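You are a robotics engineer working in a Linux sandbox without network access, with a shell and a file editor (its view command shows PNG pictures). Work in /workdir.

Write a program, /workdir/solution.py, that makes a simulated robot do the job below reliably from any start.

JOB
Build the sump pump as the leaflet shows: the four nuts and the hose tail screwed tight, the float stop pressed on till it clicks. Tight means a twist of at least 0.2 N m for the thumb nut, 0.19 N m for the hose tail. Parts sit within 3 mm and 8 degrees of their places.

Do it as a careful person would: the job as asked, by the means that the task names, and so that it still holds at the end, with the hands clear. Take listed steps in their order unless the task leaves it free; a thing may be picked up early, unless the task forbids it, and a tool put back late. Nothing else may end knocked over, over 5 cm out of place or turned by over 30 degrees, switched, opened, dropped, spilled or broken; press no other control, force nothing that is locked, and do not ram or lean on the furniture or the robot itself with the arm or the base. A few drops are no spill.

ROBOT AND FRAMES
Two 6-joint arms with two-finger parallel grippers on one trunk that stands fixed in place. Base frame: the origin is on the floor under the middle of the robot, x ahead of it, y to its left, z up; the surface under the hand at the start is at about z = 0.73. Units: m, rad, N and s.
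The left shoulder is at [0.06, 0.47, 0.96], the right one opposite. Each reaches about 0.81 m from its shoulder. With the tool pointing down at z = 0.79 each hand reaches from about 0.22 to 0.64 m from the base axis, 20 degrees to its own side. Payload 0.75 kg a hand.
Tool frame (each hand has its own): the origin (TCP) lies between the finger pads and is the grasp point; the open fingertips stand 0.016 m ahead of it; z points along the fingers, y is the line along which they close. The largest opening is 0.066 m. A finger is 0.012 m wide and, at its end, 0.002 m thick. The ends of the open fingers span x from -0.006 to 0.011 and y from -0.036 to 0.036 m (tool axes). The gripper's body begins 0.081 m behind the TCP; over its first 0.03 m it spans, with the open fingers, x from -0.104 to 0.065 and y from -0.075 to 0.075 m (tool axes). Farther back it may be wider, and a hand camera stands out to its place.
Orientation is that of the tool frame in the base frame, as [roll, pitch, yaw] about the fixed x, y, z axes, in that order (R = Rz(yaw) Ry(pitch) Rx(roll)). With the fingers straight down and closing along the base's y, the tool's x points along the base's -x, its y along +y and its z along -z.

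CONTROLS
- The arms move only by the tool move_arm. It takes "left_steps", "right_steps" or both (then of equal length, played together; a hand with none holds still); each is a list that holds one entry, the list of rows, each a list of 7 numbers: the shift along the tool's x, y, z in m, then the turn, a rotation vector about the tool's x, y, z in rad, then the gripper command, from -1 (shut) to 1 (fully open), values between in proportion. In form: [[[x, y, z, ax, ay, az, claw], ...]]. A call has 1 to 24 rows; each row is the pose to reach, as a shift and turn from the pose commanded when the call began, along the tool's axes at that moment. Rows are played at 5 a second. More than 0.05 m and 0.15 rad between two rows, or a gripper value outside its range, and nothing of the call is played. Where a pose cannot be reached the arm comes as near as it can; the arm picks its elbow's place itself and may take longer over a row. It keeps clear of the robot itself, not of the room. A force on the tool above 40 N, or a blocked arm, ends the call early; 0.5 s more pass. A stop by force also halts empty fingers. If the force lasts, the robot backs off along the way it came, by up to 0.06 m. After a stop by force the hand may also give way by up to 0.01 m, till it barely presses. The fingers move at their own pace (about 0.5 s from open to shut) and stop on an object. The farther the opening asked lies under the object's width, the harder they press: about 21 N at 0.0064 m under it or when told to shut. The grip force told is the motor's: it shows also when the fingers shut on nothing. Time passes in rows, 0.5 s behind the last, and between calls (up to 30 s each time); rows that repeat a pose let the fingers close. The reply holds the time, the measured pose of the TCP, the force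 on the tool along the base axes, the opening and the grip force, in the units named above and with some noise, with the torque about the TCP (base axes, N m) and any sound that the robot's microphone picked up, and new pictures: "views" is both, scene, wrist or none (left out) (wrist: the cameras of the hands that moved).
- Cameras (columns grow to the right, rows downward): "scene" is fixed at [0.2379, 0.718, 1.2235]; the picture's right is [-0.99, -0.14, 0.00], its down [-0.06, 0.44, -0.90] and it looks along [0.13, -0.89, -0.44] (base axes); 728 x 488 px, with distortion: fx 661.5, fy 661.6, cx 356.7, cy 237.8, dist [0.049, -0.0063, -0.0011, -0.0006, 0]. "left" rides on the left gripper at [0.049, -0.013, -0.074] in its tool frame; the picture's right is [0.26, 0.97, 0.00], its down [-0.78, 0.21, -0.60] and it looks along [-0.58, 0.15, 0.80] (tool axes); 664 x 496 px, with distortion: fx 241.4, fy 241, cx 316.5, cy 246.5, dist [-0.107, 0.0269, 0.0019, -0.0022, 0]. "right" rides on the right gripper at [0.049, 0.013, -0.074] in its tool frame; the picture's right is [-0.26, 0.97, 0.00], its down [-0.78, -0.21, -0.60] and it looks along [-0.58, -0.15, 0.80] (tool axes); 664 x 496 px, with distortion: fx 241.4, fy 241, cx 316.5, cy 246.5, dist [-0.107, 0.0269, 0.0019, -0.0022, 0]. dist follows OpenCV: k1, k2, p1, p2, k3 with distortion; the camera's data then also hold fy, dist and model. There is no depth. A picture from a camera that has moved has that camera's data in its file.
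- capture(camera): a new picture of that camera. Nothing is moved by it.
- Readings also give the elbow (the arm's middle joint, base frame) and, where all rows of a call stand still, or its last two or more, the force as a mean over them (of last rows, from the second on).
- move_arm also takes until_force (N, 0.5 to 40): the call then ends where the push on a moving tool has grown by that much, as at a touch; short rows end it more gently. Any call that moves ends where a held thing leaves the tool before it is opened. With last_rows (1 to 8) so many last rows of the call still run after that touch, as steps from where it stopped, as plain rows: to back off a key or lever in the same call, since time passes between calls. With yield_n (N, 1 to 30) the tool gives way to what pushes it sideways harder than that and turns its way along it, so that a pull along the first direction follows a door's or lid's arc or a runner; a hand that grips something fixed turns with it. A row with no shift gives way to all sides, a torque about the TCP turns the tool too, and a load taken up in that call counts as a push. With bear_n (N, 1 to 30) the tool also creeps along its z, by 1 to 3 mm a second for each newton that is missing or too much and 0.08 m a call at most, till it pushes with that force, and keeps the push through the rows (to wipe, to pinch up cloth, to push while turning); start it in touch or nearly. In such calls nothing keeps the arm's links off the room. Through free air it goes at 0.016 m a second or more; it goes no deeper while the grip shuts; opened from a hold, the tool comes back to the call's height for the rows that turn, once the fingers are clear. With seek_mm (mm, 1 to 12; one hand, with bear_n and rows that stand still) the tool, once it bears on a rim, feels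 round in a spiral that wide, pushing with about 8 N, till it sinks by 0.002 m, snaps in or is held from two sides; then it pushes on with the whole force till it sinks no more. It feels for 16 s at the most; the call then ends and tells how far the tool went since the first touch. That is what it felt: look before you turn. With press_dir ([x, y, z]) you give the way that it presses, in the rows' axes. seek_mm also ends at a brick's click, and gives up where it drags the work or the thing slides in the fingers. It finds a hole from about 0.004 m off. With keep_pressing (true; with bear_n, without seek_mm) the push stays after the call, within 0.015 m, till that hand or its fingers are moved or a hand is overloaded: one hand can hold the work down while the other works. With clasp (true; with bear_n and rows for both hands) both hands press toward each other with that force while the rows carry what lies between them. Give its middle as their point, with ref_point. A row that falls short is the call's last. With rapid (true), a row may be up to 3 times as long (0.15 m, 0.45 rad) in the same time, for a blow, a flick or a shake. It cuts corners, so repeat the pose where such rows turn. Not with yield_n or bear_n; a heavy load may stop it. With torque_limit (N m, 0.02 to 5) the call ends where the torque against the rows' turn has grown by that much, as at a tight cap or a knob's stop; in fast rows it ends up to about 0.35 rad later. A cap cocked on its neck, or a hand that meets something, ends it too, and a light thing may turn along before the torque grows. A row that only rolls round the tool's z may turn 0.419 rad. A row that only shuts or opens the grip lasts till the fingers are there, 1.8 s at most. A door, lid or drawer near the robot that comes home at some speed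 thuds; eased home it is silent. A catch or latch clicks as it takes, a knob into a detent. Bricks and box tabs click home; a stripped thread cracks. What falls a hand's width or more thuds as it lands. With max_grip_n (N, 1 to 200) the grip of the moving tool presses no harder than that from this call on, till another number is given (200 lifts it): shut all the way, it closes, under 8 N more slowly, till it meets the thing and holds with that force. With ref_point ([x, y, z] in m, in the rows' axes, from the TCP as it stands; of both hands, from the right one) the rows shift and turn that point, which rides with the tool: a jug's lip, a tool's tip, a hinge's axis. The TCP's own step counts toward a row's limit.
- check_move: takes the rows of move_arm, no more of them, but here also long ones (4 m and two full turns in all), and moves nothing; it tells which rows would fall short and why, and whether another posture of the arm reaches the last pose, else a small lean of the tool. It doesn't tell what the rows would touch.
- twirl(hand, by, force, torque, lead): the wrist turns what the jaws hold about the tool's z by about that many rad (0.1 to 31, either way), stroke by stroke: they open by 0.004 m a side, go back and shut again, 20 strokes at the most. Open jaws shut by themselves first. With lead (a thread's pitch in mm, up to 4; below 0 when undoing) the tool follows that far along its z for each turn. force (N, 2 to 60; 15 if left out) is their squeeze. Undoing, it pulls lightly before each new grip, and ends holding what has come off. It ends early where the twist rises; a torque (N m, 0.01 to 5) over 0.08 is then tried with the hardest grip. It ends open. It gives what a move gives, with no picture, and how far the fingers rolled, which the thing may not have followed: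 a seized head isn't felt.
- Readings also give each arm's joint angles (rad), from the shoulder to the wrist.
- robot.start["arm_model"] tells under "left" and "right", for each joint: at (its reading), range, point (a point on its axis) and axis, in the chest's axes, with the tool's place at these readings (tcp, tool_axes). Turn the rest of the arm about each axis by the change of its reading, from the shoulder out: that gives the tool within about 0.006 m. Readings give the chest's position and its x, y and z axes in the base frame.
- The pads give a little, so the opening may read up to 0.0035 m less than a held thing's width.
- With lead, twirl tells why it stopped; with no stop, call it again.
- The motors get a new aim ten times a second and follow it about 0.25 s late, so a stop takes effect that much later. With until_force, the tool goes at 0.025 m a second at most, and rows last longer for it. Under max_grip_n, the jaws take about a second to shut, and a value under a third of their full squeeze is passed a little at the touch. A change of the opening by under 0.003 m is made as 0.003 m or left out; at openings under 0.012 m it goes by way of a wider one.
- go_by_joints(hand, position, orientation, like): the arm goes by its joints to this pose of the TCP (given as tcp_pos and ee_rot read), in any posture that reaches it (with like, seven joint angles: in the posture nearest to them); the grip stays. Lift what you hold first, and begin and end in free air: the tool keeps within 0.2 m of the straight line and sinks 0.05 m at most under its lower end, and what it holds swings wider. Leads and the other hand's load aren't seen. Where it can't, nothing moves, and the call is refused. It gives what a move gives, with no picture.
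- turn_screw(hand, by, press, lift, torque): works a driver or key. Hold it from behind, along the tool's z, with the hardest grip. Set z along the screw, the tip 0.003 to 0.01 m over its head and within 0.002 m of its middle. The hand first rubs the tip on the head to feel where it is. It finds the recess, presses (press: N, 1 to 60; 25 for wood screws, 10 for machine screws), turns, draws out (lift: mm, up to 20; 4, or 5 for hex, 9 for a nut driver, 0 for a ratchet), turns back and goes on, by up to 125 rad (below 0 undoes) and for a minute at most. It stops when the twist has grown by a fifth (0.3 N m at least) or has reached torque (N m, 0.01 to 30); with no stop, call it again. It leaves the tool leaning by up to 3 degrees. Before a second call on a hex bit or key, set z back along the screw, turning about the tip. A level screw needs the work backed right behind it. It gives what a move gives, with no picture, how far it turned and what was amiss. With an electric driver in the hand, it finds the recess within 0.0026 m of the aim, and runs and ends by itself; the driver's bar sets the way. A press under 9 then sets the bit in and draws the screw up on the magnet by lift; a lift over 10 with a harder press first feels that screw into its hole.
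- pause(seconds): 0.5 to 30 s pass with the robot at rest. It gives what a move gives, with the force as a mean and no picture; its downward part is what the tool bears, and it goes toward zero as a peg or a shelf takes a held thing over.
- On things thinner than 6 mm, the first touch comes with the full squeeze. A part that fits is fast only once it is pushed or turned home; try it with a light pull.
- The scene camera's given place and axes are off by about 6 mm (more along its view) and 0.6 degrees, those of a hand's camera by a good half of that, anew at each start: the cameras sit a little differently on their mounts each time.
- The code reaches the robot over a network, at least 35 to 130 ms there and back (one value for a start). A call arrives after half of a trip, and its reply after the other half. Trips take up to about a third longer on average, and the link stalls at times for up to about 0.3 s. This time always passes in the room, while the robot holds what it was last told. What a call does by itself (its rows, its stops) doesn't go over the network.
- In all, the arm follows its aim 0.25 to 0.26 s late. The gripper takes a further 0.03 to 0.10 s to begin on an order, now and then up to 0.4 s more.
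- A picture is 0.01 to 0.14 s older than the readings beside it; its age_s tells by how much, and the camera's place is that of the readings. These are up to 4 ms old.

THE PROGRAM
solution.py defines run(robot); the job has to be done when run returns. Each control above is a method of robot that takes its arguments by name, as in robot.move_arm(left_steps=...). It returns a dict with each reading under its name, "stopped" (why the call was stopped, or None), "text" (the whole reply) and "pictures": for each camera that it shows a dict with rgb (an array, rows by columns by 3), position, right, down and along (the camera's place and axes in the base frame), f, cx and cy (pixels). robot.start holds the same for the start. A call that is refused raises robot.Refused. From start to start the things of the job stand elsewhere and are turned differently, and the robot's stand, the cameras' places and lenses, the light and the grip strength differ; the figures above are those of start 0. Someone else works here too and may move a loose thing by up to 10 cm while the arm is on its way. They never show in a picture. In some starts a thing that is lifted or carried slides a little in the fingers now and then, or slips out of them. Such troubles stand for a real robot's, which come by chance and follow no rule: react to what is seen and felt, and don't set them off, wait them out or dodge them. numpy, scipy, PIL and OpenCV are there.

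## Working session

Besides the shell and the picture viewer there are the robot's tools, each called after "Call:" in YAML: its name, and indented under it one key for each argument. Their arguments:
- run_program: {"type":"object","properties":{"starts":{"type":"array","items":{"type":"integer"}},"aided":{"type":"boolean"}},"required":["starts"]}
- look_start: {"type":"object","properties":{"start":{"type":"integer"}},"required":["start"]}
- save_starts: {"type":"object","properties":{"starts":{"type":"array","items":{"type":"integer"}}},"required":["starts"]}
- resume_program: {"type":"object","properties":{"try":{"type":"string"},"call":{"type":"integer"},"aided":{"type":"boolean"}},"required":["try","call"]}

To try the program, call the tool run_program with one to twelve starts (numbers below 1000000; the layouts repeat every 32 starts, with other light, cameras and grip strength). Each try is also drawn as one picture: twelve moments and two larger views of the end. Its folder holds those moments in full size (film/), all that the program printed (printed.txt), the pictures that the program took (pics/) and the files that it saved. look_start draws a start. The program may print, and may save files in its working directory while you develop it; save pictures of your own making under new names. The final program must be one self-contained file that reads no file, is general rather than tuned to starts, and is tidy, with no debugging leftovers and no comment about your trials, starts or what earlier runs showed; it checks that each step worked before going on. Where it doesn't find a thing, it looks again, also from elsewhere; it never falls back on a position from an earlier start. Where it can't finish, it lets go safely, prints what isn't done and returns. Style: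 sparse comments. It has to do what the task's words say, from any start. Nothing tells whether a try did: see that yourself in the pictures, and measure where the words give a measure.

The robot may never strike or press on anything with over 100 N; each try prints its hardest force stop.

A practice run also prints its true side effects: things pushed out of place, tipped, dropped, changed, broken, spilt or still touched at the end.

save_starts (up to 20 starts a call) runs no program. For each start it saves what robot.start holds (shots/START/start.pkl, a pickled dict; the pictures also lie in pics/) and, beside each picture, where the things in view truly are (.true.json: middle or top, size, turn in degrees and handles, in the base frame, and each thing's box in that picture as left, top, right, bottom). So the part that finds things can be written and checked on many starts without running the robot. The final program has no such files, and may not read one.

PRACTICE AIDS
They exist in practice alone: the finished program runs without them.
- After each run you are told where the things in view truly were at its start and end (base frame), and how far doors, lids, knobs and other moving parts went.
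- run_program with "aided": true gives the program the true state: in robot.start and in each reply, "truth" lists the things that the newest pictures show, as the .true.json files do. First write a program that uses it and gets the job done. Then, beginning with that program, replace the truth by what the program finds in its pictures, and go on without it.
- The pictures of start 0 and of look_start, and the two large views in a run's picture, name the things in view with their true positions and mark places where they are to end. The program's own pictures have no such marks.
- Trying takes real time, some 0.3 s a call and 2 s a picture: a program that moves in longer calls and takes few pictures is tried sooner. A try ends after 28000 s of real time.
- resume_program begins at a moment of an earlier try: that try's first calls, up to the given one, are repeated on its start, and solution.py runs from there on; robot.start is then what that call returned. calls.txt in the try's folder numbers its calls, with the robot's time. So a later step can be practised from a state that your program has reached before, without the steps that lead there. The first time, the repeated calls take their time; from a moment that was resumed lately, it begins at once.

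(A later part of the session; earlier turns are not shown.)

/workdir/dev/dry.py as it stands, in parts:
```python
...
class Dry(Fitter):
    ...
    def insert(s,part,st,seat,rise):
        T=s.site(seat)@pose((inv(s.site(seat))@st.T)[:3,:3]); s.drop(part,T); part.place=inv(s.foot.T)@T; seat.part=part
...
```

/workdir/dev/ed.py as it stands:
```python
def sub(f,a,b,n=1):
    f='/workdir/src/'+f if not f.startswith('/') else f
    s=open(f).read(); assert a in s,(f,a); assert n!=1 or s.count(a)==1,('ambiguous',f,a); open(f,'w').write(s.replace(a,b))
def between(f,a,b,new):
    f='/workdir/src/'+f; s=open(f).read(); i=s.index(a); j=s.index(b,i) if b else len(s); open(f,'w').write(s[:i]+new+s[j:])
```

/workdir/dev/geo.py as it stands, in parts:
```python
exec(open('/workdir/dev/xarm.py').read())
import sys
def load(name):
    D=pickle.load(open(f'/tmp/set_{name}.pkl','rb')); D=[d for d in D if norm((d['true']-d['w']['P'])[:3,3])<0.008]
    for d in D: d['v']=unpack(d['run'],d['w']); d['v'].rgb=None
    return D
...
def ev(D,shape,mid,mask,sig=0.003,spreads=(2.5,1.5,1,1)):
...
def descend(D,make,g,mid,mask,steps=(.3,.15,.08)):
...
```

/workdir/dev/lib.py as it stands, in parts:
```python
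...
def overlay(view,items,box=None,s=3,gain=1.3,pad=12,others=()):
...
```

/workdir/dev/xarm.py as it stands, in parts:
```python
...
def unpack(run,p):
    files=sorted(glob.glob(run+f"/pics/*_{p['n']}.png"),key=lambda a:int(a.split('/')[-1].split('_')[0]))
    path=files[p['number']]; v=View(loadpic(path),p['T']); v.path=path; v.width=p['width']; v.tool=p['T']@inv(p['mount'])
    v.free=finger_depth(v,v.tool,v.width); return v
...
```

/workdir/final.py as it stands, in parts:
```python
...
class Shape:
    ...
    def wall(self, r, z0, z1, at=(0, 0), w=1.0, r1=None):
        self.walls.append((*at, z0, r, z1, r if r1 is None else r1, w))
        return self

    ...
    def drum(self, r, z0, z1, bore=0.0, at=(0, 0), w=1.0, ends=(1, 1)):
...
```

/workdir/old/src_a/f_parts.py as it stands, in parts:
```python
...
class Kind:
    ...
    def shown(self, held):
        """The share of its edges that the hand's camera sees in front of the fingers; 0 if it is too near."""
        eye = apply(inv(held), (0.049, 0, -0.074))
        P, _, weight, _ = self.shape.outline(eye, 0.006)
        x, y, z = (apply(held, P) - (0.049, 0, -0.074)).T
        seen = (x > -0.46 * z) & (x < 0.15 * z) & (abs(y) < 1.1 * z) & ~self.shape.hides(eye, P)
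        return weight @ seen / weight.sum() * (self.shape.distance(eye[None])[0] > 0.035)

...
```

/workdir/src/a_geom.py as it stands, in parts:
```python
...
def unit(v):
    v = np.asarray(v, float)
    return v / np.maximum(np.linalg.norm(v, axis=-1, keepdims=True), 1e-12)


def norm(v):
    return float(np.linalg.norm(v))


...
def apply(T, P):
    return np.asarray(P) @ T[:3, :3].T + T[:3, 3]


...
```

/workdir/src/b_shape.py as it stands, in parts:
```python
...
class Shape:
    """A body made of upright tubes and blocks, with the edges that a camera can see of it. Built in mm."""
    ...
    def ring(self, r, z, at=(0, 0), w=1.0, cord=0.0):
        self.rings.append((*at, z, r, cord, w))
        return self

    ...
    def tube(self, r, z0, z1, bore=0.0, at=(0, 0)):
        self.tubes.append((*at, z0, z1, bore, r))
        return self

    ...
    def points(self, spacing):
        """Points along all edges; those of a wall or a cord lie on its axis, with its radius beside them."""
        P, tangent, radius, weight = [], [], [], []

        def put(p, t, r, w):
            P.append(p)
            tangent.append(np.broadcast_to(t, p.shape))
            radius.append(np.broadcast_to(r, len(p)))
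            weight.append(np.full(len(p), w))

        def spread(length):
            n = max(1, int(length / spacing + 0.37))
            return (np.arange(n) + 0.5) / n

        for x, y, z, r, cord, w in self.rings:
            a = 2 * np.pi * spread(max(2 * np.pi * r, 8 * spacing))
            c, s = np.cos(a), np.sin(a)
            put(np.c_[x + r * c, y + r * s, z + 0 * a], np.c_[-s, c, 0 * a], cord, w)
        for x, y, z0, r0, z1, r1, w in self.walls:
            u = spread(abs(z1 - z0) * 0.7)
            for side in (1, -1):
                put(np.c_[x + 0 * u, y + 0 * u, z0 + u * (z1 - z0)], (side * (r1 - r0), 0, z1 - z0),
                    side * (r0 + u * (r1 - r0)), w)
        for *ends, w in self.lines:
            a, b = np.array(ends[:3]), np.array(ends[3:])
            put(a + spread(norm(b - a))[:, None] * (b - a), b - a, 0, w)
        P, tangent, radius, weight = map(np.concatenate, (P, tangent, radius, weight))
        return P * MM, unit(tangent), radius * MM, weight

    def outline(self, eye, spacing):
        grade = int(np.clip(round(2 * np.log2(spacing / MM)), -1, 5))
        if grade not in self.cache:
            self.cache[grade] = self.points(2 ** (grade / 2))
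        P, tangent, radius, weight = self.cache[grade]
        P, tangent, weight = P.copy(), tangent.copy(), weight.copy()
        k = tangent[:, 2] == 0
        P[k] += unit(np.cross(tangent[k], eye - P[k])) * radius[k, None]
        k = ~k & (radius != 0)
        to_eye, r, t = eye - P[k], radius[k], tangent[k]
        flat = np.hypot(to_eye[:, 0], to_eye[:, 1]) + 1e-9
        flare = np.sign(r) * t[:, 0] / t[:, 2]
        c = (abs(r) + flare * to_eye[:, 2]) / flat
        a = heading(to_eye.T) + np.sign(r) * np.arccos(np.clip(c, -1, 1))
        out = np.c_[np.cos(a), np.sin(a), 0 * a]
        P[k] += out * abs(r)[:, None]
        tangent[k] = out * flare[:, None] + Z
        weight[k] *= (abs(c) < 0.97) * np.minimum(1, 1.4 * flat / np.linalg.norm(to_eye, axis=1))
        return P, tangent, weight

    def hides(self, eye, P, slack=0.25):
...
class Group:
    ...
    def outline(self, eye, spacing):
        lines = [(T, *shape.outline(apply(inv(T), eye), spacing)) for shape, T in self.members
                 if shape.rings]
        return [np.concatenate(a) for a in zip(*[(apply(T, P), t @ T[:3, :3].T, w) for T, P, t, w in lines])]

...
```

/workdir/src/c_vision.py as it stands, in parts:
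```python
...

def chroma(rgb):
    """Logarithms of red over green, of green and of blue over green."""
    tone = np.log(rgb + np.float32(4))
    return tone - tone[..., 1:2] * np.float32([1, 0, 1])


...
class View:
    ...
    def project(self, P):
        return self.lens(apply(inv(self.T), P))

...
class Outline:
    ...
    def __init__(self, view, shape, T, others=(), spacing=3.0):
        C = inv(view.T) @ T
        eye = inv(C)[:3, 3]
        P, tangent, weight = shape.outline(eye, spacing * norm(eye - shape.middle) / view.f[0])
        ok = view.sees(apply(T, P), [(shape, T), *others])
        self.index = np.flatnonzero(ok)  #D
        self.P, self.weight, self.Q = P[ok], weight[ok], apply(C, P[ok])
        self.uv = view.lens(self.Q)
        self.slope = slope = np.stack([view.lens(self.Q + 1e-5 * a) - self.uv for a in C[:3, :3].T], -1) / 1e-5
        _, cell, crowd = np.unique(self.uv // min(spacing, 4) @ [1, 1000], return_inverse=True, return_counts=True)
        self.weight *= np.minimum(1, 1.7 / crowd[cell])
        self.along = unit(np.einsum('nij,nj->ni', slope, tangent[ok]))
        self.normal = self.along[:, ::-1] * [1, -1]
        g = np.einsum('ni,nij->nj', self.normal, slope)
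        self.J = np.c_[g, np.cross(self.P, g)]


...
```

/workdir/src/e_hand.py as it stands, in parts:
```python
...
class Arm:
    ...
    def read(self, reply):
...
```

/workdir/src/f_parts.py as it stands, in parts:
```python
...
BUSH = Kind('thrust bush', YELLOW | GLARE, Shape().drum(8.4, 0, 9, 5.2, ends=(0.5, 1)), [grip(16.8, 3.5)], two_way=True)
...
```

```bash
cd /workdir; sed -n 150,200p src/b_shape.py; grep -n "outline(\|points(\|Outline(" src/*.py; cat src/g_find.py
```

```text
            self.cache['skin'] = np.array(P) * MM
        return self.cache['skin']

    def bounds(self):
        if 'bounds' not in self.cache:
            ends = [((x - r, y - r, z0), (x + r, y + r, z1)) for x, y, z0, z1, _, r in self.tubes]
            for x, y, z0, z1, ha, hb, yaw in self.blocks:
                a, b, _ = abs(rot(Z * yaw)) @ (ha, hb, 0)
                ends.append(((x - a, y - b, z0), (x + a, y + b, z1)))
            self.cache['bounds'] = np.min(ends, (0, 1)) * MM, np.max(ends, (0, 1)) * MM
        return self.cache['bounds']


class Group:
    """Shapes that move as one, each with its pose in the group."""

    def __init__(self, members):
        self.members, self.middle = members, members[0][0].middle

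    def outline(self, eye, spacing):
        lines = [(T, *shape.outline(apply(inv(T), eye), spacing)) for shape, T in self.members
                 if shape.rings]
        return [np.concatenate(a) for a in zip(*[(apply(T, P), t @ T[:3, :3].T, w) for T, P, t, w in lines])]

    def hides(self, eye, P):
        return np.any([shape.hides(apply(inv(T), eye), apply(inv(T), P)) for shape, T in self.members], 0)


def clearance(balls, things, limit=0.03):
    """The least gap between balls (x, y, z, radius) and things (shape, pose), up to the limit."""
    for shape, T in things:
        P = apply(inv(T), balls[:, :3])
        lo, hi = shape.bounds()
        near = np.maximum(lo - P, P - hi).max(1) < balls[:, 3] + limit
        if near.any():
            limit = min(limit, (shape.distance(P[near]) - balls[near, 3]).min())
    return limit


def moved(T, balls):
    return np.c_[apply(T, balls[:, :3]), balls[:, 3]]


def skin_balls(shape, T):
    return np.c_[apply(T, shape.skin()), np.zeros(len(shape.skin()))]
src/b_shape.py:47:    def points(self, spacing):
src/b_shape.py:76:    def outline(self, eye, spacing):
src/b_shape.py:79:            self.cache[grade] = self.points(2 ** (grade / 2))
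src/b_shape.py:169:    def outline(self, eye, spacing):
src/b_shape.py:170:        lines = [(T, *shape.outline(apply(inv(T), eye), spacing)) for shape, T in self.members
src/c_vision.py:107:        P, tangent, weight = shape.outline(eye, spacing * norm(eye - shape.middle) / view.f[0])
src/f_parts.py:68:        P, _, weight = self.shape.outline(eye, 0.006)
src/g_find.py:83:        line = Outline(view, shape, T, others, np.clip(kind.radius / 0.005, 4, 12))
src/j_handling.py:8:LANDMARKS = FOOT.shape.points(24)[0]


# ---------------------------------------------------------------- finding parts

SURE = 0.6
SLAB = Shape().block((0, 0), BOARD_HALF / MM - 3, -12, -1)
PITCH_XY = 0.002
GRID = np.stack(np.meshgrid(np.arange(0.12, 0.8, PITCH_XY), np.arange(-0.8, 0.56, PITCH_XY), [BOARD + 0.005],
                            indexing='ij'), -1)[:, :, 0]


def cells(P):
    """Where points lie in the grid."""
    return np.clip((P[:, :2] - GRID[0, 0, :2]) / PITCH_XY + 0.5, 0, np.subtract(GRID.shape[:2], 1)).astype(np.int32)


def worth(view, P):
    """How well a picture shows points: best from near and from straight above."""
    away = view.T[:3, 3] - P
    return view.sees(P) * unit(away)[:, 2] ** 3 / (away ** 2).sum(1)


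class Map:
    """What several pictures show of the bench, seen from above: for each colour its share and its edges."""

    def __init__(self, views):
        P = GRID.reshape(-1, 3)
        self.layers, total = np.zeros((8, len(P), 4), np.float32), np.full(len(P), 1e-3, np.float32)
        for view in views:
            k = np.flatnonzero(np.linalg.norm(P - view.T[:3, 3], axis=1) < 2 * (view.T[2, 3] - BOARD))
            uv, w = view.project(P[k]), worth(view, P[k]) ** 2
            x, y = ((view.project(P[k] + a * 1e-4) - uv) @ [1, 1j] for a in (X, Y))
            edge, paint = view.pick(view.field, uv), view.pick(view.paint, uv)
            normal = np.sqrt(edge).conj()
            turned = abs(edge) * np.exp(2j * np.arctan2((normal * y).real, (normal * x).real))
            total[k] += w
            for bit, layer in enumerate(self.layers):
                m = (paint >> bit) % 2 > 0
                layer[k[m]] += np.c_[w, w * abs(edge), w * turned.real, w * turned.imag][m]
        self.layers = (self.layers / total[:, None]).reshape(8, *GRID.shape[:2], 4)
        self.seen = total.reshape(GRID.shape[:2]) > 0.05

    def layer(self, paint):
        return sum(layer for bit, layer in enumerate(self.layers) if paint >> bit & 1)

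    def board(self):
        """The pose of the wooden board."""
        wood = self.layer(WOOD)[..., 0] * self.seen - 0.5 * self.seen
        u, v = np.meshgrid(np.arange(-120, 121), np.arange(-230, 231), indexing='ij')
        options = []
        for yaw in np.arange(-10, 10.1, 0.7) * DEG:
            out = np.maximum(abs(u * np.cos(yaw) + v * np.sin(yaw)) - BOARD_HALF[0] / PITCH_XY,
                             abs(v * np.cos(yaw) - u * np.sin(yaw)) - BOARD_HALF[1] / PITCH_XY) - 0.5
            kernel = np.clip(-out, -1, 1) * (abs(out) < 12)
            match = cv2.filter2D(wood, -1, kernel.astype(np.float32), borderType=cv2.BORDER_CONSTANT)
            x, y, _ = GRID.reshape(-1, 3)[match.argmax()]
            options.append((match.max(), pose(rot(Z * yaw), (x, y, BOARD))))
        return max(options, key=lambda o: o[0])[1]

    def spots(self, kind, allowed):
        """Where edges that border on a part's colour run every way, the likeliest place first."""
        r = int(min(kind.radius + 0.003, 0.04) / PITCH_XY)
        disc = cv2.getStructuringElement(cv2.MORPH_ELLIPSE, (2 * r + 1, 2 * r + 1)) / np.float32(np.pi * r * r)
        layer = cv2.GaussianBlur(self.layer(kind.paint) * allowed[..., None], (0, 0), 1 + r / 6)
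        share, amount, c, s = cv2.split(cv2.filter2D(layer, -1, disc))
        cue = (amount - np.hypot(c, s)) * (1 if kind.round else share) * allowed
        peaks = (cue == ndimage.maximum_filter(cue, r + 3)) & (cue > max(0.002, 0.1 * cue.max()))
        return GRID[peaks][np.argsort(-cue[peaks])]


def sweep(views, kind, shape, T, reach, others, plane=(X, Y)):
    """Slide a part along a plane to where it matches edges and colours best: its score, and its pose in each view.

    The first view leads; the others may disagree with it by some millimetres.
    """
    n = int(min(reach / 0.0016, 13))
    u = np.linspace(-reach, reach, 2 * n + 1)
    moves = np.stack(np.meshgrid(u, u), -1).reshape(-1, 2) @ plane
    middle, skin = apply(T, kind.shape.middle), kind.shape.skin()
    skin = apply(T, skin[::len(skin) // 24 + 1])
    scores = []
    for view in views:
        line = Outline(view, shape, T, others, np.clip(kind.radius / 0.005, 4, 12))
        field = view.pick(view.field, line.uv[:, None] + moves @ T[:3, :3] @ line.slope.transpose(0, 2, 1))
        edges = (line.weight * (line.normal @ [1, -1j]) ** 2 @ field).real
        slide = view.project(middle + moves) - view.project(middle)
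        colours = view.pick(view.paint, view.project(skin[view.sees(skin, others)])[:, None] + slide) & kind.paint > 0
        scores.append(edges * (0.3 + colours.sum(0) / (len(colours) + 1)) - 0.15 * line.weight.sum())
    size = 2 * int(0.006 * n / reach) + 1
    total = scores[0] + sum(ndimage.maximum_filter(s.reshape(len(u), -1), size).ravel() for s in scores[1:])
    near = abs(moves - moves[total.argmax()]).max(1) < 0.0061
    return total.max(), [shift(moves[np.where(near, s, -np.inf).argmax()]) @ T for s in scores]


def attitudes(kind, tipped):
    """The ways a part may be turned as it rests."""
    if not kind.round:
        return [rot(Z * a * DEG) for a in range(0, 90 if kind is MOTOR else 360, 6)]
    if not tipped:
        return [np.eye(3)]
    leans = (18, 8), (35, 12), (55, 12), (kind.lying / DEG, 24), (180, 1 - kind.two_way)
    return [rot(rot(Z * 2 * np.pi * k / n) @ X * tilt * DEG) for tilt, n in leans for k in range(n)]


def colour_share(view, kind, T, others):
    skin = apply(T, kind.shape.skin())
    match = view.pick(view.paint, view.project(skin[view.sees(skin, others)])) & kind.paint > 0
    return match.sum() / (len(match) + 1)


def resting(kind, R, point, floor):
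    centre = kind.shape.middle if kind.round else 0 * Z
    return pose(R, [*(point - R @ centre)[:2], floor - (kind.shape.skin() @ R[2]).min()])


def landing(kind, T, bodies):
    """The pose in which a part comes to rest when it is let down onto bodies, at the lowest this one."""
    balls, height = skin_balls(kind.shape, T), 0.15
    while height > 0 and (room := clearance(balls + (0, 0, height, 0), bodies, 0.05)) > 0.0007:
        height -= room
    return lifted(T, max(height, 0))


def on_foot(point, bodies):
    return any(shape is FOOT.shape and shape.distance(apply(inv(T), [[*point[:2], PLATE - 0.006]]))[0] < 0
               for shape, T in bodies)


def occluders(views, kind, point, bodies):
    """The bodies that may hide something of a part near a point."""
    def between(eye, shape, T):
        lo, hi = shape.bounds()
        c = apply(T, (lo + hi) / 2)
        u = np.clip((c - eye) @ (point - eye) / norm(point - eye) ** 2, 0, 1)
        return norm(eye + u * (point - eye) - c) < norm(hi - lo) / 2 + 1.2 * kind.radius + kind.height / 2
    return [body for body in bodies if any(between(v.T[:3, 3], *body) for v in views)]


def beyond(board, P):
    """How far points lie outside the board's outline."""
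    return (abs(apply(inv(board), P)[..., :2]) - BOARD_HALF).max(-1)


def best_views(views, point, radius, number):
    around = point + 0.7 * radius * np.vstack([X, -X, Y, -Y])
    worths = np.array([worth(v, around).mean() for v in views])
    return [views[k] for k in np.argsort(-worths)[:number] if worths[k] > 0.12 * worths.max()]


class Match:
    """A part's pose as found: score is the mean support of its edges, gain how much of the pictures it explains."""

    def __init__(self, kind, T, score, gain, racked):
        self.T, self.score, self.gain, self.racked = T, score, gain, racked
        self.middle = apply(T, kind.shape.middle)


def rests(kind, point, board, bodies, tipped):
    """The poses in which a part may rest near a point: on the board, on the table, across the edge or on the pump."""
    out, ways = beyond(board, point), attitudes(kind, tipped)
    if on_foot(point, bodies):
        poses = [resting(kind, R, point, PLATE) for R in ways]
        for d in 0.008 * np.array([0 * X] if len(ways) > 1 else [0 * X, X, Y, -X, -Y]):
            above = [shift(-d) @ landing(kind, shift(d) @ T, bodies) for T in poses[:len(ways)]]
            poses += [T for T in above if all(abs(T - S).max() > 0.003 for S in poses)]
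        return poses
    if abs(out) > 0.6 * kind.radius + 0.01:
        return [resting(kind, R, point, TABLE if out > 0 else BOARD) for R in ways]
    outward = unit([beyond(board, point + 0.01 * a) - out for a in (X, Y, Z)])
    leaning = ways if kind.round else [rot(np.cross(Z, outward) * 9 * DEG) @ R for R in ways]
    return ([resting(kind, R, point, TABLE) for R in leaning]
            + [resting(kind, R, point, BOARD) for R in ways if not 0.1 < R[2, 2] < 0.999])


def match(views, kind, point, board, bodies, reach, tipped=False, racked=False, guesses=()):
    """The pose near a point that explains the pictures best, or None."""
    views, out = best_views(views, point, kind.radius, 3), beyond(board, point)
    others = occluders(views, kind, point, bodies)
    alike = [apply(T, shape.middle) for shape, T in others if shape.paint & kind.paint & (RED | YELLOW)]
    starts = ([resting(kind, np.eye(3), point, BOARD + kind.rack[0])] if racked
              else rests(kind, point, board, others, tipped))
    shape, screens = kind.racked if racked else kind.shape, others + [(SLAB, board)] * int(out > 0)
    options = sorted((sweep(views, kind, shape, T, reach, screens) for T in [*starts, *guesses] if views),
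                     key=lambda o: -o[0])
    shaky = tipped or (not kind.round and (abs(out) < kind.radius or on_foot(point, others)))
    best, lean = None, 0.1 if shaky else 0.015
    for _, poses in [o for o in options[:4] if o[0] > max(0.7 * options[0][0], 0)]:
        sigma = [0.002] * 3 + [lean, lean, 0.01 if kind.round else 0.1]
        spreads = (2.5, 1.5, 1) if kind.round else (6, 4, 2.5, 1.5, 1)
        fits = [fit(views[:1], shape, poses[0], sigma, spreads, None, screens)]
        T = fits[0].T
        fits += [fit([v], shape, P @ inv(poses[0]) @ T, [0.002] * 3 + [0.02] * 3, spreads[-4:], None, screens)
                 for v, P in zip(views[1:], poses[1:])]
        count = sum(f.count + 1 for f in fits)
        score = sum(f.count * f.score * min(1, 0.4 + colour_share(v, kind, f.T, screens))
                    for f, v in zip(fits, views)) / count
        skin = apply(T, kind.shape.skin())
        afloat = skin[:, 2].min() > BOARD - 0.005 and beyond(board, skin.mean(0)) > 0.007
        sunk = ((beyond(board, skin) < -0.005) & (skin[:, 2] < BOARD - 0.007)).any()
        gain = count * (score - 0.3 - tipped * (0.02 if T[2, 2] > -0.5 else 0.06) - 0.1 * (afloat or sunk))
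        new = Match(kind, T, score, gain, racked)
        if score > 0.3 and (best is None or gain > best.gain) and all(norm((new.middle - p)[:2]) > 0.012 for p in alike):
            best = new if clearance(skin_balls(kind.shape, T), others) > -0.006 else best
    return best


def find(views, chart, board, kind, number, bodies, racked, strayed=False):
    """Matches for parts of a kind that are not among the bodies, the best first; it stops at so many sure ones."""
    local = apply(inv(board), GRID)
    allowed = (beyond(board, GRID) < (0.15 if strayed else 0.065)) & (local[..., 0] > -BOARD_HALF[0] - 0.062)
    allowed &= (local[..., 0] < BOARD_HALF[0] + 0.008) | (abs(local[..., 1]) > 0.25)
    tiled = chart.seen & (beyond(board, GRID) < 0.02)
    for shape, T in bodies:
        lo, hi = shape.bounds()
        near = np.linalg.norm(GRID - apply(T, (lo + hi) / 2), axis=-1) < norm(hi - lo) / 2 + 0.01
        for height in (0.014,) if strayed else (0, 0.008):
            allowed[near] &= shape.distance(apply(inv(T), GRID[near] + Z * height)) > 0.005
    found, reach = [], max(0.008 + 0.25 * kind.radius + 0.15 * kind.height, 0.02 * (kind in (SHAFT, SCREEN)))

    def apart(point, matches):
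        return all(norm((point - m.middle)[:2]) > max(kind.radius, 0.014) for m in matches)

    def sure():
        return [m for m in found if m.score > SURE]

    def attempt(point, tipped=False):
        new = match(views, kind, point, board, bodies, reach, tipped, racked)
        options = sorted(found + [new] * bool(new), key=lambda m: -m.gain)
        found.clear()
        for m in options:
            if apart(m.middle, found):
                found.append(m)

    def tile(point):
        near = best_views(views, point, kind.radius, 2)
        others, shape = occluders(near, kind, point, bodies), kind.racked if racked else kind.shape
        starts = ([resting(kind, np.eye(3), point, BOARD + kind.rack[0])] if racked
                  else rests(kind, point, board, others, False))
        return max((sweep(near, kind, shape, T, 0.019, others) for T in starts if near), key=lambda s: s[0],
                   default=(0, starts))

    points = []
    for spot in chart.spots(kind, allowed)[:3 * number + 5]:
        eye = max(views, key=lambda v: worth(v, spot[None])[0]).T[:3, 3]
        height = min(kind.height * 0.7, 0.05 if kind is SHAFT else 0.01)
        points.append(spot + (eye - spot) * height / (eye[2] - spot[2]))
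        if len(sure()) < number and apart(points[-1], sure()):
            attempt(points[-1])
    points = [(point, rank < 2 * number + 2) for rank, point in enumerate(points)]
    if len(sure()) < number and kind.round:
        tiles = GRID[::16, ::16][(tiled & (allowed | strayed))[::16, ::16]]
        swept = [poses[0][:3, 3] for score, poses in sorted(map(tile, tiles), key=lambda t: -t[0]) if score > 0]
        for point in [p for p in swept if apart(p, sure())][:5]:
            if all(norm((point - p)[:2]) > 0.006 for p, _ in points):
                attempt(point)
                points.append((point, True))
    for point, likely in points if kind.round and not racked else []:
        edgy = beyond(board, point) > -0.6 * kind.radius - 0.005 and not apart(point, found[:number])
        if edgy or (likely and len(sure()) < number and apart(point, sure())):
            attempt(point, tipped=True)
    return sorted(found, key=lambda m: -m.score)


def label_proof(view, T, bodies):
    """How much a picture speaks for the motor's blue label lying where this pose has it."""
    a, z = (g.ravel() for g in np.meshgrid(np.linspace(-125, -55, 12) * DEG, np.linspace(0.024, 0.047, 6)))
    normal = np.c_[np.cos(a), np.sin(a), 0 * a]
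    P = apply(T, normal * 0.0292 + np.outer(z, Z))
    facing = (unit(view.T[:3, 3] - P) * (normal @ T[:3, :3].T)).sum(1)
    blue = view.pick(view.paint, view.project(P)) & BLUE > 0
    return (view.sees(P, bodies) * np.clip(2 * facing - 0.4, 0, 1)) @ (blue - 0.25)
```

```bash
cd /workdir; cp -r src /tmp/src_before_curl; cat > /tmp/e.py <<'E'
import sys; sys.path.insert(0,'/workdir/dev')
from ed import *
f='src/b_shape.py'
sub(f,'''        P, tangent, radius, weight = [], [], [], []

        def put(p, t, r, w):
            P.append(p)
            tangent.append(np.broadcast_to(t, p.shape))
            radius.append(np.broadcast_to(r, len(p)))
            weight.append(np.full(len(p), w))
''','''        runs = []

        def put(P, tangent, radius, weight, bend=0 * Z):
            ones = np.ones(len(P))
            runs.append((P * MM, unit(tangent + 0 * P), radius * MM * ones, weight * ones, bend / MM + 0 * P))
''')
sub(f,"np.c_[-s, c, 0 * a], cord, w)","np.c_[-s, c, 0 * a], cord, w, np.c_[c, s, 0 * a] / -r)")
sub(f,'''        P, tangent, radius, weight = map(np.concatenate, (P, tangent, radius, weight))
        return P * MM, unit(tangent), radius * MM, weight
''','''        return [np.concatenate(column) for column in zip(*runs)]
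''')
sub(f,"P, tangent, radius, weight = self.cache[grade]","P, tangent, radius, weight, bend = self.cache[grade]")
sub(f,"        return P, tangent, weight\n","        return P, tangent, weight, bend\n")
sub(f,'''        lines = [(T, *shape.outline(apply(inv(T), eye), spacing)) for shape, T in self.members
                 if shape.rings]
        return [np.concatenate(a) for a in zip(*[(apply(T, P), t @ T[:3, :3].T, w) for T, P, t, w in lines])]
''','''        lines = [(T, *shape.outline(apply(inv(T), eye), spacing)) for shape, T in self.members if shape.rings]
        lines = [(apply(T, P), t @ T[:3, :3].T, w, b @ T[:3, :3].T) for T, P, t, w, b in lines]
        return [np.concatenate(column) for column in zip(*lines)]
''')
sub('src/f_parts.py',"P, _, weight = self.shape.outline(eye, 0.006)","P, _, weight, _ = self.shape.outline(eye, 0.006)")
f='src/c_vision.py'
sub(f,"P, tangent, weight = shape.outline(","P, tangent, weight, bend = shape.outline(")
sub(f,'''        self.along = unit(np.einsum('nij,nj->ni', slope, tangent[ok]))
        self.normal = self.along[:, ::-1] * [1, -1]
        g = np.einsum('ni,nij->nj', self.normal, slope)
''','''        along = np.einsum('nij,nj->ni', slope, tangent[ok])
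        self.along = unit(along)
        self.normal = self.along[:, ::-1] * [1, -1]
        g = np.einsum('ni,nij->nj', self.normal, slope)
        # Blur draws a curved edge toward its inner side.
        curvature = (g * bend[ok]).sum(1) / ((along ** 2).sum(1) + 1e-9)
        self.uv += self.normal * np.clip(BLUR[0] * curvature, -BLUR[1], BLUR[1])[:, None]
''')
sub(f,"def chroma(rgb):","BLUR = [1.6, 0.8]\n\n\ndef chroma(rgb):")
E
python3 /tmp/e.py; cat dev/lib.py | head -10; cat > /tmp/g1.py <<'E'
exec(open('/workdir/dev/geo.py').read())
D=load('washer'); B=load('bush')
def W(r=8.9,h=3.55,t=2,wh=1,wb=.3,zb=0): return Shape().tube(r,zb,t,h-.05).ring(r,t).ring(h,t,w=wh).ring(r,zb,w=wb)
for b in ([0,1],[1.6,.8],[2.5,.8],[2.5,1.3],[4,1.3]):
    BLUR[:]=b
    for mask in (True,False): print(b,mask,ev(D,W(),Z*.001,mask))
    print('   bush',ev(B,BUSH.shape,Z*.0045,True))
E
export OMP_NUM_THREADS=1 OPENBLAS_NUM_THREADS=1; python3 /tmp/g1.py
```

```text
import glob,json,pickle,sys,os,time
from PIL import Image,ImageDraw
for _f in sorted(glob.glob('/workdir/src/*.py')): exec(compile(open(_f).read(),_f,'exec'))
sys.path.insert(0,'/workdir/dev')
from mont import mont,zoom
np.set_printoptions(precision=2,suppress=True,linewidth=200)
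def loadpic(path):
    p=json.load(open(path.replace('.png','.json'))); p['rgb']=np.array(Image.open(path).convert('RGB')); return p
def load(path): 
    v=View(loadpic(path)); v.path=path; return vTraceback (most recent call last):
  File "/tmp/e.py", line 4, in <module>
    sub(f,'''        P, tangent, radius, weight = [], [], [], []
    ~~~^^^^^^^^^^^^^^^^^^^^^^^^^^^^^^^^^^^^^^^^^^^^^^^^^^^^^^^^^
    
    
    ...<9 lines>...
                runs.append((P * MM, unit(tangent + 0 * P), radius * MM * ones, weight * ones, bend / MM + 0 * P))
                ^^^^^^^^^^^^^^^^^^^^^^^^^^^^^^^^^^^^^^^^^^^^^^^^^^^^^^^^^^^^^^^^^^^^^^^^^^^^^^^^^^^^^^^^^^^^^^^^^^
    ''')
    ^^^^
  File "/workdir/dev/ed.py", line 3, in sub
    s=open(f).read(); assert a in s,(f,a); assert n!=1 or s.count(a)==1,('ambiguous',f,a); open(f,'w').write(s.replace(a,b))
      ~~~~^^^
FileNotFoundError: [Errno 2] No such file or directory: '/workdir/src/src/b_shape.py'
Traceback (most recent call last):
  File "/tmp/g1.py", line 5, in <module>
    BLUR[:]=b
    ^^^^
NameError: name 'BLUR' is not defined. Did you mean: 'BLUE'?
```

```bash
cd /workdir; sed -i "s#'src/#'#g" /tmp/e.py; python3 /tmp/e.py; export OMP_NUM_THREADS=1 OPENBLAS_NUM_THREADS=1; python3 /tmp/g1.py
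```

```text
[0, 1] True  | n16 +3.0 sd 1.7 max 5.2 | n48 +1.7 sd 1.3 max 5.0 | n45 +0.9 sd 1.3 max 3.0 | n32 +0.9 sd 1.0 max 3.9 score 0.686 xy 1.81
[0, 1] False  | n16 +2.9 sd 1.3 max 4.1 | n48 +2.4 sd 1.0 max 4.8 | n45 +1.6 sd 1.1 max 3.5 | n32 +1.0 sd 0.9 max 3.2 score 0.717 xy 1.93
   bush  | n2 +3.7 sd 0.6 max 4.3 | n12 +2.5 sd 0.8 max 3.6 | n22 +1.9 sd 0.6 max 3.0 | n3 +1.8 sd 0.9 max 3.0 score 0.727 xy 1.88
[1.6, 0.8] True  | n16 +2.7 sd 1.4 max 4.3 | n48 +1.2 sd 1.3 max 4.1 | n45 +0.6 sd 1.3 max 3.0 | n32 +0.6 sd 1.0 max 3.5 score 0.685 xy 1.62
[1.6, 0.8] False  | n16 +1.4 sd 1.0 max 2.6 | n48 +1.6 sd 0.9 max 3.6 | n45 +1.2 sd 1.1 max 3.1 | n32 +0.6 sd 0.9 max 2.9 score 0.716 xy 1.40
   bush  | n2 +3.3 sd 0.7 max 3.9 | n12 +2.1 sd 0.9 max 3.4 | n22 +1.5 sd 0.6 max 2.6 | n3 +1.5 sd 0.9 max 2.7 score 0.721 xy 1.68
[2.5, 0.8] True  | n16 +2.7 sd 1.4 max 4.2 | n48 +1.0 sd 1.3 max 3.8 | n45 +0.4 sd 1.3 max 3.2 | n32 +0.3 sd 1.0 max 3.3 score 0.682 xy 1.56
[2.5, 0.8] False  | n16 +1.1 sd 0.8 max 2.1 | n48 +1.2 sd 0.8 max 3.0 | n45 +1.0 sd 1.1 max 2.9 | n32 +0.4 sd 0.9 max 2.7 score 0.714 xy 1.21
   bush  | n2 +3.1 sd 0.7 max 3.8 | n12 +1.9 sd 0.9 max 3.2 | n22 +1.3 sd 0.6 max 2.4 | n3 +1.3 sd 0.9 max 2.5 score 0.721 xy 1.58
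[2.5, 1.3] True  | n16 +2.6 sd 1.4 max 4.6 | n48 +1.0 sd 1.3 max 4.2 | n45 +0.4 sd 1.3 max 3.2 | n32 +0.3 sd 1.0 max 3.3 score 0.681 xy 1.55
[2.5, 1.3] False  | n16 +0.7 sd 0.8 max 1.9 | n48 +1.2 sd 0.8 max 2.9 | n45 +1.0 sd 1.1 max 2.9 | n32 +0.4 sd 0.9 max 2.7 score 0.713 xy 1.17
   bush  | n2 +2.9 sd 0.7 max 3.6 | n12 +1.8 sd 0.9 max 3.2 | n22 +1.3 sd 0.6 max 2.4 | n3 +1.3 sd 0.9 max 2.5 score 0.720 xy 1.55
[4, 1.3] True  | n16 +2.5 sd 1.4 max 4.7 | n48 +0.7 sd 1.3 max 3.9 | n45 +0.2 sd 1.3 max 3.4 | n32 -0.0 sd 1.0 max 2.8 score 0.674 xy 1.46
[4, 1.3] False  | n16 +0.2 sd 0.7 max 1.7 | n48 +0.5 sd 0.8 max 2.0 | n45 +0.7 sd 1.1 max 2.5 | n32 +0.1 sd 0.9 max 2.3 score 0.705 xy 0.96
   bush  | n2 +2.7 sd 0.6 max 3.3 | n12 +1.6 sd 1.0 max 3.0 | n22 +1.0 sd 0.6 max 2.0 | n3 +0.9 sd 0.9 max 2.2 score 0.711 xy 1.43
```

```bash
cd /workdir; sed -i 's/^BLUR = .*/BLUR = [2.5, 1.3]/' src/c_vision.py; cat > /tmp/g1.py <<'E'
exec(open('/workdir/dev/geo.py').read())
D=load('washer')
def W(r=8.9,h=3.55,t=2,wh=1,wb=.3,zb=0,rb=None): return Shape().tube(r,zb,t,h-.05).ring(r,t).ring(h,t,w=wh).ring(rb or r,zb,w=wb)
for kw in (dict(r=8.8),dict(r=8.8,wb=.6,zb=-.2),dict(r=8.8,wb=.6,zb=-.2,rb=8.9),dict(r=8.8,h=3.5,wh=.6)): print(kw,ev(D,W(**kw),Z*.001,False))
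D=load('nut')[::2]
print('nut',ev(D,NUT.shape,Z*.007,True),'\n',ev(D,NUT.shape,Z*.007,False))
def N(r,rt): return Shape().tube(min(r,rt),4,14,3.2).wall(r,4,14).ring(r,4,w=.7).ring(rt,14).ring(3.2,14).drum(7, 0, 4, 3.2, ends=(1, 0))
for kw in (dict(r=12.75,rt=12.65),dict(r=12.65,rt=12.65)): print(kw,ev(D,N(**kw),Z*.007,True))
for n,k in (('impeller',IMPELLER),('float',FLOAT),('shaft',SHAFT)): D=load(n); print(n,ev(D,k.shape,k.shape.middle,True))
E
cat > /tmp/g2.py <<'E'
exec(open('/workdir/dev/geo.py').read())
D=load('bush')
def B(r,h,rw,rb,zb,zt): return Shape().tube(min(r,rw,rb),zb,zt,h).wall(rw,0,9).ring(r,zt).ring(h,zt).ring(rb,zb,w=.5).ring(h,0,w=.5)
print(ev(D,BUSH.shape,Z*.0045,True),'\n',ev(D,BUSH.shape,Z*.0045,False))
g=descend(D,B,dict(r=8.3,h=5.2,rw=8.3,rb=8.3,zb=0,zt=9),Z*.0045,False,(.15,.08))
print(ev(D,B(**g),Z*.0045,False)); print(ev(D,B(**g),Z*.0045,True))
D=load('valve')
def Vv(r,z,rs,rt,zt,w): return Shape().tube(r,0,z).ring(r,z).tube(min(rs,rt),z,zt).wall(rs,3,33.8).ring(rs,3,w=.3).ring(rt,zt,w=.7)
print(ev(D,VALVE.shape,Z*.017,True),'\n',ev(D,VALVE.shape,Z*.017,False))
g=descend(D,Vv,dict(r=9.9,z=1.6,rs=4.8,rt=4.8,zt=34,w=0),Z*.017,True,(.15,.08))
print(ev(D,Vv(**g),Z*.017,False)); print(ev(D,Vv(**g),Z*.017,True))
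ims=[]
for d in sorted(D,key=lambda d:-norm((d['true']-d['w']['P'])[:3,3]))[:6]:
    v=unpack(d['run'],d['w']); uv=v.project(apply(d['true'],Z*.017)[None])[0]; box=(uv[0]-45,uv[1]-55,uv[0]+45,uv[1]+55)
    ims.append(np.vstack([overlay(v,[(S,T)],box=box,s=3,gain=1.5) for S,T in ((VALVE.shape,d['w']['P']),(Vv(**g),d['true']))]))
Image.fromarray(np.hstack(ims)).save('/tmp/m.png')
E
export OMP_NUM_THREADS=1 OPENBLAS_NUM_THREADS=1; python3 /tmp/g1.py > /tmp/g1.out 2>&1 & python3 /tmp/g2.py; wait; cat /tmp/g1.out
```

```text
 | n2 +2.9 sd 0.7 max 3.6 | n12 +1.8 sd 0.9 max 3.2 | n22 +1.3 sd 0.6 max 2.4 | n3 +1.3 sd 0.9 max 2.5 score 0.720 xy 1.55 
  | n2 +2.2 sd 0.6 max 2.8 | n12 +2.1 sd 0.5 max 3.0 | n22 +1.6 sd 0.5 max 2.6 | n3 +1.6 sd 0.5 max 2.3 score 0.728 xy 1.53
0.15 0.737 {'r': 8.3, 'h': 5.35, 'rw': 8.15, 'rb': 8.15, 'zb': 0, 'zt': 9}
0.08 0.7372 {'r': 8.3, 'h': 5.35, 'rw': 8.15, 'rb': 8.15, 'zb': 0.08, 'zt': 9}
 | n2 +0.6 sd 0.6 max 1.2 | n12 +0.6 sd 0.4 max 1.4 | n22 +0.3 sd 0.5 max 1.3 | n3 +0.6 sd 0.5 max 1.3 score 0.739 xy 0.78
 | n2 +1.8 sd 0.5 max 2.3 | n12 +0.8 sd 0.7 max 1.9 | n22 +0.3 sd 0.5 max 1.2 | n3 +0.4 sd 0.7 max 1.4 score 0.729 xy 0.99
 | n6 -3.8 sd 2.6 max 6.9 | n16 -2.2 sd 1.5 max 4.7 | n9 -0.5 sd 2.1 max 3.9 score 0.723 xy 2.34 
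  | n6 -3.3 sd 2.6 max 6.4 | n16 -1.9 sd 1.6 max 5.1 | n9 -0.0 sd 2.8 max 5.8 score 0.643 xy 2.16
0.15 0.7419 {'r': 10.05, 'z': 1.0, 'rs': 4.8, 'rt': 4.95, 'zt': 33.85, 'w': 0}
0.08 0.7437 {'r': 10.05, 'z': 0.84, 'rs': 4.88, 'rt': 4.95, 'zt': 33.85, 'w': 0}
 | n6 -1.2 sd 1.2 max 2.7 | n16 +0.1 sd 1.1 max 2.6 | n9 +2.2 sd 2.8 max 8.0 score 0.662 xy 1.22
 | n6 -1.9 sd 1.2 max 3.4 | n16 +0.0 sd 1.3 max 2.8 | n9 +1.0 sd 1.8 max 5.8 score 0.755 xy 1.24
{'r': 8.8}  | n16 +0.3 sd 0.8 max 1.7 | n48 +0.4 sd 0.8 max 2.1 | n45 +0.2 sd 1.1 max 2.7 | n32 -0.5 sd 0.9 max 2.3 score 0.716 xy 0.94
{'r': 8.8, 'wb': 0.6, 'zb': -0.2}  | n16 +0.4 sd 1.0 max 2.4 | n48 +0.4 sd 0.9 max 2.3 | n45 +0.1 sd 1.1 max 2.7 | n32 -0.4 sd 0.9 max 2.3 score 0.711 xy 0.97
{'r': 8.8, 'wb': 0.6, 'zb': -0.2, 'rb': 8.9}  | n16 +0.4 sd 1.0 max 2.6 | n48 +0.5 sd 0.9 max 2.5 | n45 +0.2 sd 1.0 max 2.5 | n32 -0.3 sd 0.9 max 2.2 score 0.709 xy 0.99
{'r': 8.8, 'h': 3.5, 'wh': 0.6}  | n16 +0.4 sd 0.7 max 1.7 | n48 +0.4 sd 0.8 max 2.2 | n45 +0.2 sd 1.1 max 3.0 | n32 -0.5 sd 0.9 max 2.3 score 0.721 xy 0.95
nut  | n3 +0.2 sd 0.1 max 0.3 | n21 +0.6 sd 0.6 max 1.8 | n6 +0.7 sd 0.8 max 1.7 score 0.784 xy 0.98 
  | n3 -0.1 sd 0.1 max 0.2 | n21 +0.6 sd 0.6 max 2.1 | n6 +0.6 sd 0.7 max 1.5 score 0.790 xy 0.98
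{'r': 12.75, 'rt': 12.65}  | n3 +0.1 sd 0.1 max 0.3 | n21 +0.3 sd 0.6 max 1.5 | n6 +0.1 sd 0.8 max 1.2 score 0.793 xy 0.96
{'r': 12.65, 'rt': 12.65}  | n3 -0.1 sd 0.2 max 0.3 | n21 +0.0 sd 0.6 max 1.2 | n6 +0.0 sd 0.8 max 1.2 score 0.797 xy 0.91
impeller  | n5 -0.4 sd 0.3 max 1.0 | n3 -0.4 sd 0.2 max 0.7 | n28 -0.2 sd 0.3 max 0.6 | n2 -1.2 sd 0.9 max 2.1 score 0.781 xy 0.73
float  | n3 +1.0 sd 1.4 max 2.9 | n18 +0.0 sd 0.7 max 1.7 | n4 -0.2 sd 0.6 max 0.9 score 0.765 xy 1.12
shaft  | n2 +0.4 sd 0.6 max 0.9 | n24 -0.7 sd 1.4 max 3.7 | n12 -0.0 sd 1.2 max 2.3 score 0.766 xy 1.40
```

View /tmp/m.png

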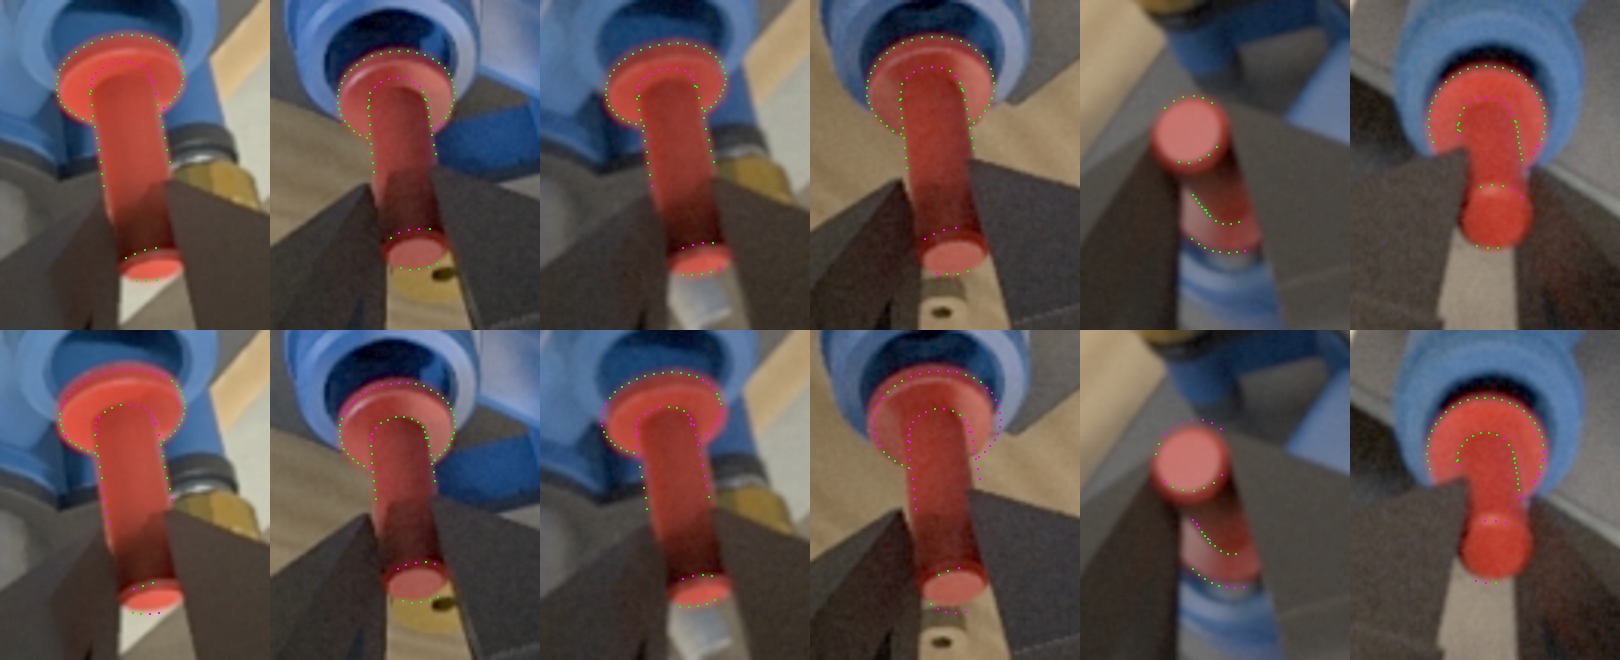

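```bash
cd /workdir; cat > /tmp/g2.py <<'E'
exec(open('/workdir/dev/geo.py').read())
D=load('valve')
def Vv(r,z,r2,z2,rs,rt,zt): return Shape().tube(min(r,r2),z,z2).ring(r,z).ring(r2,z2,w=.7).tube(min(rs,rt),z,zt).wall(rs,4,33.5).ring(rt,zt,w=.7)
g=descend(D,Vv,dict(r=9.95,z=.8,r2=9.7,z2=3.3,rs=4.85,rt=4.8,zt=33.9),Z*.017,True,(.2,.1))
print(ev(D,Vv(**g),Z*.017,True))
E
cat > /tmp/g1.py <<'E'
exec(open('/workdir/dev/geo.py').read())
D=load('valve')
def Vv(r,z,c,rs,rt,zt): return Shape().tube(r+c-.4,z-c+.6,z+c-.6).ring(r,z,cord=c).ring(r,z,cord=-c).tube(min(rs,rt),z,zt).wall(rs,4,33.5).ring(rt,zt,w=.7)
g=descend(D,Vv,dict(r=8.3,z=2,c=1.7,rs=4.85,rt=4.8,zt=33.9),Z*.017,True,(.2,.1))
print(ev(D,Vv(**g),Z*.017,True))
def Vw(r,z,rs,rt): return Shape().tube(9.7,0,3).ring(r,z).drum(rs,3,33.9,ends=(0,.7))
for g in (dict(r=10,z=1,rs=4.85,rt=0),dict(r=9.9,z=1.3,rs=4.85,rt=0),dict(r=10,z=1.5,rs=4.9,rt=0)): print(g,ev(D,Vw(**g),Z*.017,True))
E
export OMP_NUM_THREADS=1 OPENBLAS_NUM_THREADS=1; python3 /tmp/g1.py > /tmp/g1.out 2>&1 & python3 /tmp/g2.py; wait; cat /tmp/g1.out
```

```text
0.2 0.7253 {'r': 9.55, 'z': 1.0, 'r2': 9.9, 'z2': 3.3, 'rs': 4.85, 'rt': 5.0, 'zt': 34.1}
0.1 0.7288 {'r': 9.65, 'z': 1.1, 'r2': 9.9, 'z2': 3.3, 'rs': 4.75, 'rt': 5.0, 'zt': 34.1}
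 | n6 -0.6 sd 0.9 max 1.7 | n16 -0.2 sd 1.4 max 3.3 | n9 +0.3 sd 2.0 max 5.6 score 0.734 xy 1.34
0.2 0.7265 {'r': 8.3, 'z': 1.4, 'c': 1.7, 'rs': 4.85, 'rt': 5.0, 'zt': 34.1}
0.1 0.7293 {'r': 8.3, 'z': 1.3, 'c': 1.7, 'rs': 4.85, 'rt': 4.9, 'zt': 34.1}
 | n6 -0.9 sd 1.1 max 2.5 | n16 +0.3 sd 1.6 max 4.5 | n9 +0.8 sd 1.8 max 5.5 score 0.738 xy 1.43
{'r': 10, 'z': 1, 'rs': 4.85, 'rt': 0}  | n6 -0.6 sd 1.3 max 2.3 | n16 +0.0 sd 1.4 max 3.0 | n9 +0.8 sd 2.0 max 5.1 score 0.763 xy 1.26
{'r': 9.9, 'z': 1.3, 'rs': 4.85, 'rt': 0}  | n6 -1.3 sd 1.3 max 3.0 | n16 -0.6 sd 1.4 max 3.5 | n9 -0.0 sd 1.9 max 4.9 score 0.763 xy 1.36
{'r': 10, 'z': 1.5, 'rs': 4.9, 'rt': 0}  | n6 -1.1 sd 1.3 max 2.5 | n16 +0.1 sd 1.4 max 2.8 | n9 +0.7 sd 1.8 max 5.3 score 0.760 xy 1.34
```

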